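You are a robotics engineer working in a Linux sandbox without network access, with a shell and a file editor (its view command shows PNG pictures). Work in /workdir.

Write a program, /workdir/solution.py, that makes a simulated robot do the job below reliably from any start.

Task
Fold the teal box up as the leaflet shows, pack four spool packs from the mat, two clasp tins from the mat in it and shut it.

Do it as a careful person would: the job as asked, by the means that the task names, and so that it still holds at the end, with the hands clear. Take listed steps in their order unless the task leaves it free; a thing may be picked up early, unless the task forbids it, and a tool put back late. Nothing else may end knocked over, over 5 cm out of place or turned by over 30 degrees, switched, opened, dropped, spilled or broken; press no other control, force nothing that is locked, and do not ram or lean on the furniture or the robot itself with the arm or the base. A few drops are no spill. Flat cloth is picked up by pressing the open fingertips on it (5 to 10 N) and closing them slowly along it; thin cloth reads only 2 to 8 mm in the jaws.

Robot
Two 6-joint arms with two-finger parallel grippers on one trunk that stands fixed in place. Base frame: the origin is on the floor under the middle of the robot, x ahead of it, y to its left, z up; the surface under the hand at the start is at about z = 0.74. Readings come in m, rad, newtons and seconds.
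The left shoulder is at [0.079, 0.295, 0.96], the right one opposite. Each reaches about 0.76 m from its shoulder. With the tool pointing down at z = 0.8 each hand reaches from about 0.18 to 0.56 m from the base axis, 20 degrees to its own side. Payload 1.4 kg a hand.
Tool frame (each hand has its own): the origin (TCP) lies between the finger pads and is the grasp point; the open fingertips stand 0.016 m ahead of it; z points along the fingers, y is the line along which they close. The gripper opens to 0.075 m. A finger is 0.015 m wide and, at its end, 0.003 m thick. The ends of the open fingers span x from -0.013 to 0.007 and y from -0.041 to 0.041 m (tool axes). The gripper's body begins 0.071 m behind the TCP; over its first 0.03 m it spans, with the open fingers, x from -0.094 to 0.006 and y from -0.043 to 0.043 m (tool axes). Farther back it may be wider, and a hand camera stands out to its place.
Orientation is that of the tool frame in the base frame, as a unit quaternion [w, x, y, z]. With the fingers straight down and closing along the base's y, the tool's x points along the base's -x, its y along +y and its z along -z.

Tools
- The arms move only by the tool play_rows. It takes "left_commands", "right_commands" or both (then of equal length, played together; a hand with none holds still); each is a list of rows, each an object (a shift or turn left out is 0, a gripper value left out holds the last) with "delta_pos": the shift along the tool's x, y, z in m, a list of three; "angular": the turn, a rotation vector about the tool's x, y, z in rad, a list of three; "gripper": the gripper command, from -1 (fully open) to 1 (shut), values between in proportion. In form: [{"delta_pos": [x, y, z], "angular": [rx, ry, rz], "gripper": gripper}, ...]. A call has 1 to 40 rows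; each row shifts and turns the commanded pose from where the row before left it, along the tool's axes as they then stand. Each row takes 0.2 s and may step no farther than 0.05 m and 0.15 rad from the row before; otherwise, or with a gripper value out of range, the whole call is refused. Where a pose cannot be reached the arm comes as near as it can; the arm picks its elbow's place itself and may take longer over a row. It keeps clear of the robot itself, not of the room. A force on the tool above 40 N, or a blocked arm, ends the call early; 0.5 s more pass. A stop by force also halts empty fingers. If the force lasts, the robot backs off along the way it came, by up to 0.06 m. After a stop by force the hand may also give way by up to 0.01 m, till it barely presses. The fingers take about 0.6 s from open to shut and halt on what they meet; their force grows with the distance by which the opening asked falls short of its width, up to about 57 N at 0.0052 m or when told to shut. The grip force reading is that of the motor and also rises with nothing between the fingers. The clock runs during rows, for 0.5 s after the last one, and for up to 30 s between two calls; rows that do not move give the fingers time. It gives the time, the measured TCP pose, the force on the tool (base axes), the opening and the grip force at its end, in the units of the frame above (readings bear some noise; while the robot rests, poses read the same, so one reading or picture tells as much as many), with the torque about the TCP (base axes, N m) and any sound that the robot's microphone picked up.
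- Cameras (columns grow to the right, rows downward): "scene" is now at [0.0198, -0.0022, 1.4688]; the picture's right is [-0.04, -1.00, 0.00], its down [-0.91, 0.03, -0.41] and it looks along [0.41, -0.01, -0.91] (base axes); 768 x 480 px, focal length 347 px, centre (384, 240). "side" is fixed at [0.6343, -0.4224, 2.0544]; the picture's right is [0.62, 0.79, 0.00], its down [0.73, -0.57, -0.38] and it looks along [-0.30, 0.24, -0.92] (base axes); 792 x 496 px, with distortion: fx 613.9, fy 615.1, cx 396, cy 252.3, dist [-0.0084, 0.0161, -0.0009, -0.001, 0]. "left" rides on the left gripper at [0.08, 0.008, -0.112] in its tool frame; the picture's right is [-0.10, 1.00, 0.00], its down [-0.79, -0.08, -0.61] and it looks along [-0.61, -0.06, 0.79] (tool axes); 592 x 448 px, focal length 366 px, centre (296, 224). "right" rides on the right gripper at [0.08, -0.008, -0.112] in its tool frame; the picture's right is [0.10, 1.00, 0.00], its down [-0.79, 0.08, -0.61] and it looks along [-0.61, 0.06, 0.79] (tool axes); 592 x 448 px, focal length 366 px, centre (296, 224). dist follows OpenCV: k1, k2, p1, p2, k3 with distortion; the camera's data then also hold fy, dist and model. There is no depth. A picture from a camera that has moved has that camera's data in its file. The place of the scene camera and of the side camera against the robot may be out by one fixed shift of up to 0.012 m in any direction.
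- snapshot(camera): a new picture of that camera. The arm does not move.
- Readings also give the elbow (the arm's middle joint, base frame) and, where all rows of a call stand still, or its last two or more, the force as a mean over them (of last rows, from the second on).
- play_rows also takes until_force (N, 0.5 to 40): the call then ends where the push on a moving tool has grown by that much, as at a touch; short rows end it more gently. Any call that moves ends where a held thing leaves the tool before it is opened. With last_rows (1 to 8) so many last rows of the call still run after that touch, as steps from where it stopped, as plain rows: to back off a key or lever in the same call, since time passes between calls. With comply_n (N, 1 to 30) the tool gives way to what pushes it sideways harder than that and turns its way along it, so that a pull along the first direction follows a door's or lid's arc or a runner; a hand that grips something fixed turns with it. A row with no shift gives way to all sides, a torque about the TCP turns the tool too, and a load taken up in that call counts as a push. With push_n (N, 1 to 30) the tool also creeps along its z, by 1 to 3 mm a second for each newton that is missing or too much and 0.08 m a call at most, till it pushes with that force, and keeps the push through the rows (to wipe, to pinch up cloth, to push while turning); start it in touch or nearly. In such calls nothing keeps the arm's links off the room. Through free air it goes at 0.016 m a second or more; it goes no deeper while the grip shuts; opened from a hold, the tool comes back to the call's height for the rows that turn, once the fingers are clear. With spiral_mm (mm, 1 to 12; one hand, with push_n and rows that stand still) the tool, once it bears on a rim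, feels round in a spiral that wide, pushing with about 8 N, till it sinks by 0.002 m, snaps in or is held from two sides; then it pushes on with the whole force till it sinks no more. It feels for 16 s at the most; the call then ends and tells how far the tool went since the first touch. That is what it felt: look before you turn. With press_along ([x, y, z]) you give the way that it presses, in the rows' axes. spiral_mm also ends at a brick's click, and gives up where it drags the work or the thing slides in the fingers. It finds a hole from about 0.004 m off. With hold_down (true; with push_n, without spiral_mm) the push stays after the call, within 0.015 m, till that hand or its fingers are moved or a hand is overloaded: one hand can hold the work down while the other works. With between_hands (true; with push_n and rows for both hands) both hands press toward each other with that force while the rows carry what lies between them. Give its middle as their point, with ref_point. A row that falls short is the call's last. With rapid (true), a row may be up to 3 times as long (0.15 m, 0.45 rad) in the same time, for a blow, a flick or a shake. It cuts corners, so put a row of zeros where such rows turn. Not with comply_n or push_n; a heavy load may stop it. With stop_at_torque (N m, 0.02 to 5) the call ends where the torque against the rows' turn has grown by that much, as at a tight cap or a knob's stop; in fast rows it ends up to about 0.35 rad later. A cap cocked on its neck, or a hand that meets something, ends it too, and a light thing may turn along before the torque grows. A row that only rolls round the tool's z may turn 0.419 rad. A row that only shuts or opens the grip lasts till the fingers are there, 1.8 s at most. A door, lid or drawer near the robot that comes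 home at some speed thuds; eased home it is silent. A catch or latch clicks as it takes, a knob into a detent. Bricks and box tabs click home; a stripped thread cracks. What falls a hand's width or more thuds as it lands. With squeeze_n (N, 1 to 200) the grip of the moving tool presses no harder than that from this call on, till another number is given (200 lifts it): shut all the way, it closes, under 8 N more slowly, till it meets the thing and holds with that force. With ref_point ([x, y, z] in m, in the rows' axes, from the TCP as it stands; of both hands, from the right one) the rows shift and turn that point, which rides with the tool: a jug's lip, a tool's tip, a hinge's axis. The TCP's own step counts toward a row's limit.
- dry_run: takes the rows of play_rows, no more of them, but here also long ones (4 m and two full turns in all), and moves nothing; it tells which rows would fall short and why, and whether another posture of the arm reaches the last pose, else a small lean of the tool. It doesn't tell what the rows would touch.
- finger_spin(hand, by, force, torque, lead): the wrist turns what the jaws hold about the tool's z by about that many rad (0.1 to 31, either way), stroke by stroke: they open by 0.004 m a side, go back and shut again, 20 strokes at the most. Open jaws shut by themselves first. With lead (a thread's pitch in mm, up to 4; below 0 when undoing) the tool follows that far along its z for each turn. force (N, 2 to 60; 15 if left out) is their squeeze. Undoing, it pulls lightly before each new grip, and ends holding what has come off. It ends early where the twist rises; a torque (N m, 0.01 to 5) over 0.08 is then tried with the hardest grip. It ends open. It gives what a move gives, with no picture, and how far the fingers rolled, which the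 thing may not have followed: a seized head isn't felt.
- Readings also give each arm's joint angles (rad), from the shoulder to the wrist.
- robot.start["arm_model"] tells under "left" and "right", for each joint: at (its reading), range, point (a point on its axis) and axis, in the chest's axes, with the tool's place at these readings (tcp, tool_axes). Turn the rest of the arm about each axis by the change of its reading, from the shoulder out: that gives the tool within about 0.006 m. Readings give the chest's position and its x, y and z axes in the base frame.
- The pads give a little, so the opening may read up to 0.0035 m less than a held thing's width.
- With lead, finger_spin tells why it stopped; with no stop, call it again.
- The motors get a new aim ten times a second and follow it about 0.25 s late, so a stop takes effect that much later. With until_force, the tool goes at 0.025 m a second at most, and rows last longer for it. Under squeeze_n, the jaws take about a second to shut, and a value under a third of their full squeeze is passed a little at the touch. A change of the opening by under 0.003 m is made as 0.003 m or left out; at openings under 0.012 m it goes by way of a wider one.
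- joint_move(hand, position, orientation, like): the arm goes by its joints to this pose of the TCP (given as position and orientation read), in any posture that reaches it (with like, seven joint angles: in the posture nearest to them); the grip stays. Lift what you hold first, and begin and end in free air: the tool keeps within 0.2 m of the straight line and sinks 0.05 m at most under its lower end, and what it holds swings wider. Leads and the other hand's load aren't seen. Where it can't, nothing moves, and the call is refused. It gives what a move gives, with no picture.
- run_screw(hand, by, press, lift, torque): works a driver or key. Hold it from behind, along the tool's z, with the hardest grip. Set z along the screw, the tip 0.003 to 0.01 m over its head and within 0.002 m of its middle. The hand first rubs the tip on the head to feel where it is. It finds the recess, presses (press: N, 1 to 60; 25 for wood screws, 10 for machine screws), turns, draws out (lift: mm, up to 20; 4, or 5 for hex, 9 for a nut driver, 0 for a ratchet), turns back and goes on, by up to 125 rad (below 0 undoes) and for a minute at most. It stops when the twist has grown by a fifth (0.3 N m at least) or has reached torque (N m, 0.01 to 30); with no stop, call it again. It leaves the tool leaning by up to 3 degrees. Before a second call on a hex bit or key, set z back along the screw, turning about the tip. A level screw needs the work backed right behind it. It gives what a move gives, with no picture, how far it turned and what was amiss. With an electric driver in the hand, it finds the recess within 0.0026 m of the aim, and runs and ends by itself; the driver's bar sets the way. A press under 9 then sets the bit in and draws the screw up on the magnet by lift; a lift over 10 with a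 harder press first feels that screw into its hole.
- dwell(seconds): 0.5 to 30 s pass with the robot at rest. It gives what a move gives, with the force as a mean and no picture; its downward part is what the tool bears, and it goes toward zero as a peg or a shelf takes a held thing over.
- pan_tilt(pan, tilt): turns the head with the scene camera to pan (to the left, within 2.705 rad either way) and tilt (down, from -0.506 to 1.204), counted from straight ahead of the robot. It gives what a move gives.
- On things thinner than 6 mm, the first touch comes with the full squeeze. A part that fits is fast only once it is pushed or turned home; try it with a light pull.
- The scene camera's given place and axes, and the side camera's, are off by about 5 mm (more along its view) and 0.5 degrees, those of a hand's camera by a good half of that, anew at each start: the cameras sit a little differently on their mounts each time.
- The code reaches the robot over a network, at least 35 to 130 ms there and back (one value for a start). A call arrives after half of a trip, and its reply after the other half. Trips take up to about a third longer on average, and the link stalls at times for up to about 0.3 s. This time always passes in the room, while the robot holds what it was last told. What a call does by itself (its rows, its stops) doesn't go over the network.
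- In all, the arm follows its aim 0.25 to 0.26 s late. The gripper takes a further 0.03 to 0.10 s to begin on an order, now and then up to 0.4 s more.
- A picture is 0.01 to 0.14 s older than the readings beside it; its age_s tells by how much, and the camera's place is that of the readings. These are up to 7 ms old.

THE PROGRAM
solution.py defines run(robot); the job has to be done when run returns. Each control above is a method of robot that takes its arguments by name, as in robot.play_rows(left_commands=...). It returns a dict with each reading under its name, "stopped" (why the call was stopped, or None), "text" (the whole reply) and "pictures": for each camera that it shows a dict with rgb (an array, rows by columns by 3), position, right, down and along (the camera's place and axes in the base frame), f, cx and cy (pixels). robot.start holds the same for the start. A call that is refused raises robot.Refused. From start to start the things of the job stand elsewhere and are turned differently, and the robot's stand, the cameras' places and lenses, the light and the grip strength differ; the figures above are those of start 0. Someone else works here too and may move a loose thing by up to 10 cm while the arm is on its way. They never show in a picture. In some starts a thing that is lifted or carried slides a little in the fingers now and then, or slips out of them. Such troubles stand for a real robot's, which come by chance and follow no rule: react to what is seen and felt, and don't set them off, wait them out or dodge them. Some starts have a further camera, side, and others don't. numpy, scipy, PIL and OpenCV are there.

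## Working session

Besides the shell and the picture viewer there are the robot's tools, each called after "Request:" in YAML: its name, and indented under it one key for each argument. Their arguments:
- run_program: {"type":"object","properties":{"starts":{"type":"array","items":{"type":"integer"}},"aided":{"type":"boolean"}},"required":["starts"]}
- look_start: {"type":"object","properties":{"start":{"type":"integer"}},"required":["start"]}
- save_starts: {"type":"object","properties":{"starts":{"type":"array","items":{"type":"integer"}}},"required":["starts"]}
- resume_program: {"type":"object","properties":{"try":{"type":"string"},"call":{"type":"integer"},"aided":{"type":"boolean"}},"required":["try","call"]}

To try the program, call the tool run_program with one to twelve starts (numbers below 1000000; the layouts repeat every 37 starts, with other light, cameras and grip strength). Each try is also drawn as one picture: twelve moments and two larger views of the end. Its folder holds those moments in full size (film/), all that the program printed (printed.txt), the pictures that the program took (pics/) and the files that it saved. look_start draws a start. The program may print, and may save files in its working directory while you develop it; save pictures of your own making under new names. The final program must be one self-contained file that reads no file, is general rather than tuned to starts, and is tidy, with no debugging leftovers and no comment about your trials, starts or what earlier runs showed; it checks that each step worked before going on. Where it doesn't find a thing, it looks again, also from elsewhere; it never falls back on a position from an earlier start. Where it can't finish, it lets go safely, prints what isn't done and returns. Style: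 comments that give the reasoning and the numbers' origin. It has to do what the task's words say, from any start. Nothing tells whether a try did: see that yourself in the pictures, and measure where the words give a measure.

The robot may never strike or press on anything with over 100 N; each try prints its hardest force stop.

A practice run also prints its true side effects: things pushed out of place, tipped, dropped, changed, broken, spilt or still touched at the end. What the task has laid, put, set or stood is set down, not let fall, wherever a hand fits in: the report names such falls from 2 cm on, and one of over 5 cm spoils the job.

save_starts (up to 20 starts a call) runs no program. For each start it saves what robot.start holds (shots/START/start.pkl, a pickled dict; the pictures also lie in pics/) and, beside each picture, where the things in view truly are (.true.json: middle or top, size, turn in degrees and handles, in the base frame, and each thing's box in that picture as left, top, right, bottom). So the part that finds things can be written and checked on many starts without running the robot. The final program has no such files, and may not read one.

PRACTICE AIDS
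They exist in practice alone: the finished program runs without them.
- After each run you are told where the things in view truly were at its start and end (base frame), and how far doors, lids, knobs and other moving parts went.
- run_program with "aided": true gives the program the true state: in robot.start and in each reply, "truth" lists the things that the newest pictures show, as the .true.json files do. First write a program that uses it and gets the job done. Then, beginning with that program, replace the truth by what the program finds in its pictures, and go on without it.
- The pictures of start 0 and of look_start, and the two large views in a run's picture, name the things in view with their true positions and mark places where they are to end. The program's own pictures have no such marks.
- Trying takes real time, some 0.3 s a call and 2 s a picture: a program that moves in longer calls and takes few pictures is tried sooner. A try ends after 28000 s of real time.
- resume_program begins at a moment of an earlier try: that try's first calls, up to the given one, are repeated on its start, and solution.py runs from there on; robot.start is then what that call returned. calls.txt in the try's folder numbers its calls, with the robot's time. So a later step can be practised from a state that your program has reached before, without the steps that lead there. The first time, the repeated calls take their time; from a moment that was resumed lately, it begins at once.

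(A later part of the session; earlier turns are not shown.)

```bash
cd /workdir; ls; ls src dev; wc -l src/*
```

```text
dev
mk.sh
pics
runs
shots
solution.py
src
start0
view
dev:
base0.py
d1.py
e1.py
e10.py
e11.py
e12.py
e13.py
e14.py
e15.py
e16.py
e17.py
e18.py
e19.py
e2.py
e20.py
e21.py
e22.py
e23.py
e24.py
e25.py
e26.py
e27.py
e28.py
e29.py
e3.py
e30.py
e31.py
e32.py
e33.py
e34.py
e35.py
e36.py
e37.py
e38.py
e39.py
e4.py
e40.py
e41.py
e42.py
e43.py
e44.py
e45.py
e46.py
e47.py
e5.py
e6.py
e7.py
e8.py
e9.py
f1.py
f10.py
f11.py
f12.py
f13.py
f14.py
f2.py
f3.py
f4.py
f5.py
f6.py
f7.py
f8.py
f9.py
geo.py
k0.py
kin.py
l1.py
l2.py
lib.py
m0.py
mock.py
mock2.py
mon.py
rect.py
summ.py
t0.py
t1.py
t10.py
t11.py
t12.py
t13.py
t14.py
t2.py
t20.py
t21.py
t22.py
t3.py
t4.py
t5.py
t6.py
t7.py
t8.py
t9.py
v1.py

src:
p0_head.py
p1_arm.py
p2_box.py
p3_view.py
  101 src/p0_head.py
  289 src/p1_arm.py
   93 src/p2_box.py
  200 src/p3_view.py
  683 total
```

```bash
cd /workdir; cat src/p0_head.py src/p1_arm.py
```

```text
"""Fold the teal mailer box, pack it from the mat and shut it.

The arms are soft, their readings are some degrees off and the card springs
back, so the program works like this:

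1. The flat blank, whose outline is known, serves as the target on which the
   head camera and both arms are calibrated.
2. Every fold is bent past its angle, by as much as the crease springs back.
3. After every stroke a hinged model of the box is fitted to a new picture; the
   next stroke is chosen by what that shows.
4. Before each step the box is slid to where the arms can do it best.

Lengths are in m, forces in N, joint angles in rad, all other angles in degrees.
"""
from collections import namedtuple
from itertools import product

import cv2
import numpy as np
from scipy.optimize import least_squares
from scipy.spatial import cKDTree
from scipy.spatial.distance import cdist
from scipy.spatial.transform import Rotation

X, Y, UP = np.eye(3)
TABLE = 0.74  # height of the table top
SIDES = ('left', 'right')
NO_PUSH = np.zeros(6)


class Setback(Exception):
    """A stroke did not go as planned; look again and try anew."""


class GiveUp(Exception):
    """The job cannot be finished."""


# ------------------------------------------------------------------- geometry

def spin(vector):
    """Matrix of a rotation vector (rad)."""
    return cv2.Rodrigues(np.asarray(vector, float))[0]


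def turn(axis, angle):
    """Matrix of a turn about a unit axis."""
    return spin(axis * np.radians(angle))


def rotvec(R):
    return Rotation.from_matrix(R).as_rotvec()


def cross(a, b):
    """Cross product of two plain vectors (much quicker than numpy's)."""
    return np.array([a[1] * b[2] - a[2] * b[1], a[2] * b[0] - a[0] * b[2], a[0] * b[1] - a[1] * b[0]])


def ray(angle):
    """Unit vector in a plane."""
    return np.array([np.cos(np.radians(angle)), np.sin(np.radians(angle))])


def bearing(vector):
    return np.degrees(np.arctan2(vector[1], vector[0]))


def upright(x, lean=0):
    """Fingers down, the tool's x along the level vector x; lean tips the hand toward its camera."""
    return np.array([x, cross(-UP, x), -UP]).T @ turn(Y, -lean)


def wrench(force, torque=(0, 0, 0)):
    return np.r_[force, torque]


# Where the middle between the fingertips' ends is to be, how the tool stands, the
# opening asked for (None: as before) and the wrench that the tips are to give.
Aim = namedtuple('Aim', 'p R gap push', defaults=(None, NO_PUSH))


def raised(aim, height):
    return aim._replace(p=aim.p + UP * height)


class Frame:
    """A place on the table: origin on its top, turned about the vertical."""

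    def __init__(self, x, y, yaw):
        self.origin, self.R = np.array([x, y, TABLE]), turn(UP, yaw)

    def place(self, points):
        return self.origin + np.asarray(points) @ self.R.T

    def outward(self, aim):
        return Aim(self.place(aim.p), self.R @ aim.R, aim.gap, (aim.push.reshape(2, 3) @ self.R.T).ravel())

    def inward(self, aim):
        return Aim((aim.p - self.origin) @ self.R, self.R.T @ aim.R, aim.gap)


# ----------------------------------------------------------------------- arms

# Link lengths and ranges are those of robot.start["arm_model"]. Its third joint is
# locked; the other six are counted so that both arms have the same formulas.
SHOULDER = {'left': np.array([0.06, 0.3, 0.96]), 'right': np.array([0.06, -0.3, 0.96])}
UPPER_ARM, FOREARM, WRIST = 0.264, np.array([0.245, 0, 0.06]), 0.074
TCP_FROM_WRIST = np.array([0.044, 0, 0.1663])  # in tool axes
TOOL_AT_ZERO = np.array([[0, 0, 1.], [0, 1, 0], [-1, 0, 0]])
Q_LOW = np.array([-2.58, -1.535, -1.535, -1.535, -1.535, -2.059])
Q_HIGH = np.array([2.58, 2.059, 1.483, 1.535, 1.535, 2.059])
ELBOW_LIMIT = -0.92  # straighter than this, small offsets throw the hand about
TIP = 0.016  # the fingers' ends stand this far ahead of the TCP
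WIDE = 0.075  # the jaws' full opening
# Out of the head camera's view of the table, high above everything on it.
PARKED = {'left': np.array([0.7, 0.1, 0, 1.4, 0, 0]), 'right': np.array([-0.9, 0.1, 0, 1.4, 0, 0])}

# How the joints answer, identified from commanded against read angles and from hand
# pictures: each is a spring (N m/rad) that stops short by a friction band (rad), which
# grows with its load. Unseen by the motors, the links sag and flex (rad/N m) and have play.
STIFFNESS = np.array([80, 80, 80, 10, 10, 10.])
BAND, BAND_PER_LOAD, DROOP = np.array([0.007, 0.007, 0.006, 0.018, 0.0165, 0.014]), 0.0022, 0.0005
SAG = np.array([0, 0.0015, 0.0005, 0.009, 0.009, 0])
FLEX = np.array([0, 0, 0.001, 0.008, 0.010, 0.010])
PLAY = np.array([0.003, 0.0005, 0, 0.001, 0.001, 0])
LINK_WEIGHTS = np.array([1.2, 0.9, 0.45, 0.4, 0.7]) * 9.8

# The hand cameras' nominal mounts in the tool frame, as the task gives them.
LENS_AXES = {'left': spin([-0.4966, -0.5472, 1.6017]), 'right': spin([-0.5334, -0.4836, 1.4156])}
LENS_PLACE = {'left': np.array([0.08, 0.0078, -0.1115]), 'right': np.array([0.08, -0.0078, -0.1115])}


def forward(side, q):
    """TCP, tool axes, and each joint's place and axis."""
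    R1 = spin(UP * q[0])
    R2, R3, R4 = (R1 @ spin(Y * a) for a in np.cumsum(q[1:4]))
    R5 = R4 @ spin(UP * q[4])
    R = R5 @ spin(X * q[5]) @ TOOL_AT_ZERO
    joints = np.cumsum([SHOULDER[side], R1[:, 0] * 0.02, R2[:, 2] * UPPER_ARM, R3 @ FOREARM,
                        R4[:, 0] * WRIST, np.zeros(3)], axis=0)
    axes = np.array([UP, R1[:, 1], R1[:, 1], R1[:, 1], R4[:, 2], R5[:, 0]])
    return joints[5] + R @ TCP_FROM_WRIST, R, joints, axes


def jacobian(side, q):
    p, _, joints, axes = forward(side, q)
    return np.vstack([cross(axes.T, (p - joints).T), axes.T])


def inverse(side, p, R):
    """Joint angles (elbow up) for any array of TCP poses; NaN where out of reach."""
    w = p - R @ TCP_FROM_WRIST - SHOULDER[side]
    q1 = np.arctan2(w[..., 1], w[..., 0])
    c, s = np.cos(q1), np.sin(q1)
    (yx, yy, yz), (zx, zy, zz) = ((c * R[..., 0, k] + s * R[..., 1, k], c * R[..., 1, k] - s * R[..., 0, k],
                                   R[..., 2, k]) for k in (1, 2))
    q5 = np.arcsin(np.clip(zy, -1, 1))
    pitch = (np.arctan2(-zz, zx) + np.pi / 2) % (2 * np.pi) - np.pi / 2
    c, s = np.cos(pitch), np.sin(pitch)
    q6 = np.arctan2(s * yx + c * yz, np.cos(q5) * yy - np.sin(q5) * (c * yx - s * yz))
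    out, up = np.hypot(w[..., 0], w[..., 1]) - 0.02 - WRIST * c, w[..., 2] + WRIST * s
    span = np.hypot(out, up)
    cosine = (UPPER_ARM ** 2 + span ** 2 - FOREARM @ FOREARM) / (2 * UPPER_ARM * span)
    q2 = np.arctan2(out, up) - np.arccos(np.where(abs(cosine) <= 1, cosine, np.nan))
    fore = np.arctan2(UPPER_ARM * np.cos(q2) - up, out - UPPER_ARM * np.sin(q2)) + np.arctan2(FOREARM[2], FOREARM[0])
    return np.stack([q1, q2, fore - q2, pitch - fore, q5, q6], axis=-1)


def joint_slack(q):
    """How far the nearest joint is from its limit; -1 where out of reach."""
    slack = np.minimum(np.minimum(q - Q_LOW, Q_HIGH - q).min(axis=-1), q[..., 2] - ELBOW_LIMIT)
    return np.nan_to_num(slack, nan=-1)


def gravity(side, q):
    """Torque of the arm's own weight on each joint."""
    _, R, joints, axes = forward(side, q)
    middles = np.vstack([(joints[1:4] + joints[2:5]) / 2, joints[4], joints[4] + R[:, 2] * 0.07])
    torques = np.zeros(6)
    for j in range(1, 6):
        moment = LINK_WEIGHTS[j - 1:] @ (middles[j - 1:] - joints[j])
        torques[j] = axes[j, 1] * moment[0] - axes[j, 0] * moment[1]
    return torques


def hand_balls(gap):
    """Balls (x, y, z from the fingertips, radius) that fill the hand, by the task's measures."""
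    balls = [(x, s * (gap / 2 + 0.002 + 0.01 * k), -0.004 - 0.083 * k, 0.004 + 0.008 * k)
             for s in (-1, 1) for k in np.linspace(0, 1, 5) for x in (0.003, -0.003 - 0.04 * k, -0.009 - 0.075 * k)]
    balls += [(x, y, z, 0.018) for x in (-0.078, -0.044, -0.01) for y in (-0.035, 0, 0.035) for z in (-0.104, -0.135)]
    return np.array(balls + [(0.08, 0, -0.13, 0.024), (0.04, 0, -0.135, 0.014), (-0.044, 0, -0.18, 0.045)])


def arm_balls(side, q):
    """Balls (centres, radii) round hand and forearm, sized to where dry_run keeps the arms apart."""
    p, R, joints, axes = forward(side, q)
    rods = [(p + R @ a, p + R @ b, r) for a, b, r in (
        ((0, 0, 0), (-0.03, 0, -0.07), 0.008), ((-0.044, -0.04, -0.136), (-0.044, 0.04, -0.136), 0.015),
        ((-0.072, 0, -0.09), (-0.016, 0, -0.09), 0.018), ((-0.044, 0, -0.11), -TCP_FROM_WRIST, 0.025),
        ((0.08, 0, -0.115), (0, 0, -0.13), 0.012))]
    rods += [(joints[3], joints[4], 0.041), (joints[2], joints[3], 0.047), (joints[3], joints[3], 0.053),
             (joints[4] - axes[4] * 0.009, joints[4] + axes[4] * 0.065, 0.034)]
    return np.vstack([np.linspace(a, b, 7) for a, b, _ in rods]), np.repeat([r for *_, r in rods], 7)


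def apart(one, other):
    """Room between two sets of balls."""
    return (cdist(one[0], other[0]) - one[1][:, None] - other[1]).min()


class Arm:
    """One arm: where its fingertips truly are, and the rows that bring them to an aim."""

    def __init__(self, side, reply):
        self.side = side
        # Found by calibration: joint offsets, a shift of the hand, turn and shift of its camera.
        self.errors = np.zeros(15)
        self.read(reply)
        self.gap = self.opening
        self.settle()

    def read(self, reply):
        side = self.side
        a, s = reply[side + '_joint angles'], 1 if side == 'right' else -1
        q = np.array([s * a[0], a[1], a[3] - np.pi / 2, a[4], s * (np.pi / 2 - a[5]), s * a[6]])
        self.reading = (np.array(reply[side + '_position']),
                        Rotation.from_quat(np.roll(reply[side + '_orientation'], -1)).as_matrix())
        self.q, self.opening, self.grip = q, reply[side + '_finger_gap'], reply[side + '_gripper_force']

    def settle(self):
        """At the start and after a stop, the commanded pose is the measured one."""
        self.commanded = self.reading
        self.q_wanted, self.q_sent = self.q.copy(), self.q.copy()
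        self.heading, self.push = np.zeros(6), NO_PUSH
        self.goal = self.pose()

    def true_angles(self, q, errors=None):
        errors = self.errors if errors is None else errors
        q = q + errors[:6] + SAG * gravity(self.side, q)
        J = jacobian(self.side, q)
        return q + J.T @ np.linalg.solve(J @ J.T + np.eye(6) * 1e-4, wrench(errors[6:9]))

    def tips_at(self, q, errors=None):
        p, R = forward(self.side, self.true_angles(q, errors))[:2]
        return Aim(p + R[:, 2] * TIP, R)

    def links(self):
        """The read angles less what play and flex take: the links trail the motors."""
        lag = self.q_sent - self.q
        return self.q - PLAY * np.tanh(lag / 0.005) - FLEX * STIFFNESS * lag

    def pose(self):
        return self.tips_at(self.links())._replace(gap=self.opening)

    def lens_at(self, q, errors=None):
        """Place and axes of the hand camera."""
        errors = self.errors if errors is None else errors
        p, R = self.tips_at(q, errors)[:2]
        return (p + R @ (LENS_PLACE[self.side] + errors[12:] - UP * TIP),
                R @ LENS_AXES[self.side] @ spin(errors[9:12]))

    def rough(self, p, R):
        """Joint angles for arrays of fingertip poses, good enough for planning."""
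        return inverse(self.side, p - self.errors[6:9] - R[..., 2] * TIP, R) - self.errors[:6] - SAG * 0.5

    def solve(self, aim):
        q = self.rough(aim.p, aim.R)
        if joint_slack(q) < -0.1:
            raise Setback(f'the {self.side} hand cannot reach {aim.p.round(3)}')
        for _ in range(2):
            p, R = self.tips_at(q)[:2]
            twist = rotvec(aim.R @ R.T)
            miss = wrench(aim.p - p - cross(twist, aim.R[:, 2] * TIP), twist)
            q = q + np.linalg.solve(jacobian(self.side, q + self.errors[:6]), miss)
        return np.clip(q, Q_LOW, Q_HIGH)

    def row(self, q, gap, push):
        """The next row: the wanted angles, plus the friction band, plus the springs' wind-up for the push."""
        side, windup = self.side, np.zeros(6)
        if push.any():
            actual = self.true_angles(q)
            lever = forward(side, actual)[1][:, 2] * TIP
            torques = jacobian(side, actual).T @ wrench(push[:3], push[3:] + cross(lever, push[:3]))
            windup = torques * (1 / STIFFNESS + FLEX)
            # The robot counts an arm as blocked when it is 0.11 m or 0.35 rad behind its command.
            lag = np.linalg.norm((jacobian(side, q) @ windup).reshape(2, 3), axis=1)
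            windup /= max(1, lag[0] / 0.085, lag[1] / 0.28)
        self.heading = np.clip(self.heading + (q - self.q_wanted) / 0.003, -1, 1)
        self.q_wanted, self.gap, self.push = q, gap, push
        weight = gravity(side, q)
        band = (BAND + BAND_PER_LOAD * abs(weight + windup * STIFFNESS)) * (1 + FLEX * STIFFNESS) + PLAY
        self.q_sent = np.clip(q + band * self.heading - DROOP * weight + windup, Q_LOW, Q_HIGH)
        (p0, R0), (p, R) = self.commanded, forward(side, self.q_sent)[:2]
        shift, twist = R0.T @ (p - p0), rotvec(R0.T @ R)
        excess = max(1, np.linalg.norm(shift) / 0.0495, np.linalg.norm(twist) / 0.148)  # a row's limits
        shift, twist = (shift / excess).round(4), (twist / excess).round(4)
        self.commanded = (p0 + R0 @ shift, R0 @ spin(twist))
        return {'delta_pos': shift.tolist(), 'angular': twist.tolist(),
                'gripper': float(np.clip(1 - 2 * gap / WIDE, -1, 1))}

    def steps(self, aims, speed, turning, closing):
        """Straight lines through the aims, as one (angles, opening, push) a row."""
        last, steps = self.goal._replace(gap=self.gap, push=self.push), []
        for aim in aims:
            aim = aim._replace(gap=last.gap if aim.gap is None else aim.gap)
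            twist = rotvec(last.R.T @ aim.R)
            rows = max(np.linalg.norm(aim.p - last.p) / speed, np.linalg.norm(twist) / turning,
                       abs(aim.gap - last.gap) / closing, np.linalg.norm((aim.push - last.push)[:3]) / 3, 1)
            for k in np.linspace(0, 1, int(np.ceil(rows - 1e-6)) + 1)[1:]:
                q = self.solve(Aim(last.p + (aim.p - last.p) * k, last.R @ spin(twist * k)))
                steps.append((q, last.gap + (aim.gap - last.gap) * k, last.push + (aim.push - last.push) * k))
            last = aim
        return steps + steps[-1:], last


class Rig:
    """Both arms and the calls that move them."""

    def __init__(self, robot):
        self.robot, self.heard = robot, ''
        self.arms = {side: Arm(side, robot.start) for side in SIDES}

    def take(self, reply):
        for arm in self.arms.values():
            arm.read(reply)
        self.heard += str(reply.get('heard') or '')

    def play(self, steps, **options):
        """Play each arm's steps together; the shorter list holds its last one."""
        done, count, lost = 0, max(map(len, steps.values())), 0
        while done < count:
            rows = {side + '_commands': [self.arms[side].row(*own[min(k, len(own) - 1)])
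                                         for k in range(done, min(count, done + 40))] for side, own in steps.items()}
            reply = self.robot.play_rows(**rows, **options)
            self.take(reply)
            stopped = str(reply['stopped'] or '')
            if 'held thing' in stopped and lost < 3:
                # Card that gives way in the jaws is reported like a lost thing, and the stop
                # takes the push off both hands: wind them up again and go on from that row.
                for side, arm in self.arms.items():
                    arm.commanded = arm.reading
                    steps.setdefault(side, [(arm.q_wanted, arm.gap, arm.push)])
                done = min(count - 1, done + next((int(w) for w in stopped.split() if w.isdigit()), 1))
                count, lost = max(count, done + 3), lost + 1
                continue
            if stopped:
                for arm in self.arms.values():
                    arm.settle()
                raise Setback(stopped)
            short = [key for key in reply if 'out of reach' in key]
            if short:
                for side, arm in self.arms.items():
                    arm.settle()
                    self.sync(side)
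                raise Setback(f'{short[0]}: {reply[short[0]]}')
            done += 40

    def go(self, aims, speed=0.015, turning=0.09, closing=0.006, **options):
        """Take each named hand straight through its aims; the rates are per row (0.2 s)."""
        plans = {side: self.arms[side].steps(own, speed, turning, closing) for side, own in aims.items()}
        for side, (_, last) in plans.items():
            self.arms[side].goal = last
        self.play({side: steps for side, (steps, _) in plans.items()}, **options)

    def swing(self, routes, gap=None):
        """Take each named arm by its joints through a list of postures."""
        steps = {}
        for side, route in routes.items():
            arm = self.arms[side]
            last, steps[side] = arm.q_wanted, []
            for q in route:
                move = np.linalg.norm((jacobian(side, (q + last) / 2) @ (q - last)).reshape(2, 3), axis=1)
                count = int(max(move[0] / 0.025, move[1] / 0.09, abs(q - last).max() / 0.12)) + 2
                steps[side] += [(between, arm.gap if gap is None else gap, NO_PUSH)
                                for between in np.linspace(last, q, count + 1)[1:]]
                last = q
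            steps[side].append(steps[side][-1])
            arm.goal = arm.tips_at(last)
        self.play(steps)

    def sync(self, side):
        """Rows are relative, so small errors add up; a joint move sets the command outright."""
        p, R = self.arms[side].commanded
        quaternion = np.roll(Rotation.from_matrix(R).as_quat(), 1)
        try:
            self.take(self.robot.joint_move(hand=side, position=p.tolist(), orientation=quaternion.tolist()))
        except self.robot.Refused:
            pass  # the command stays as the rows left it
```

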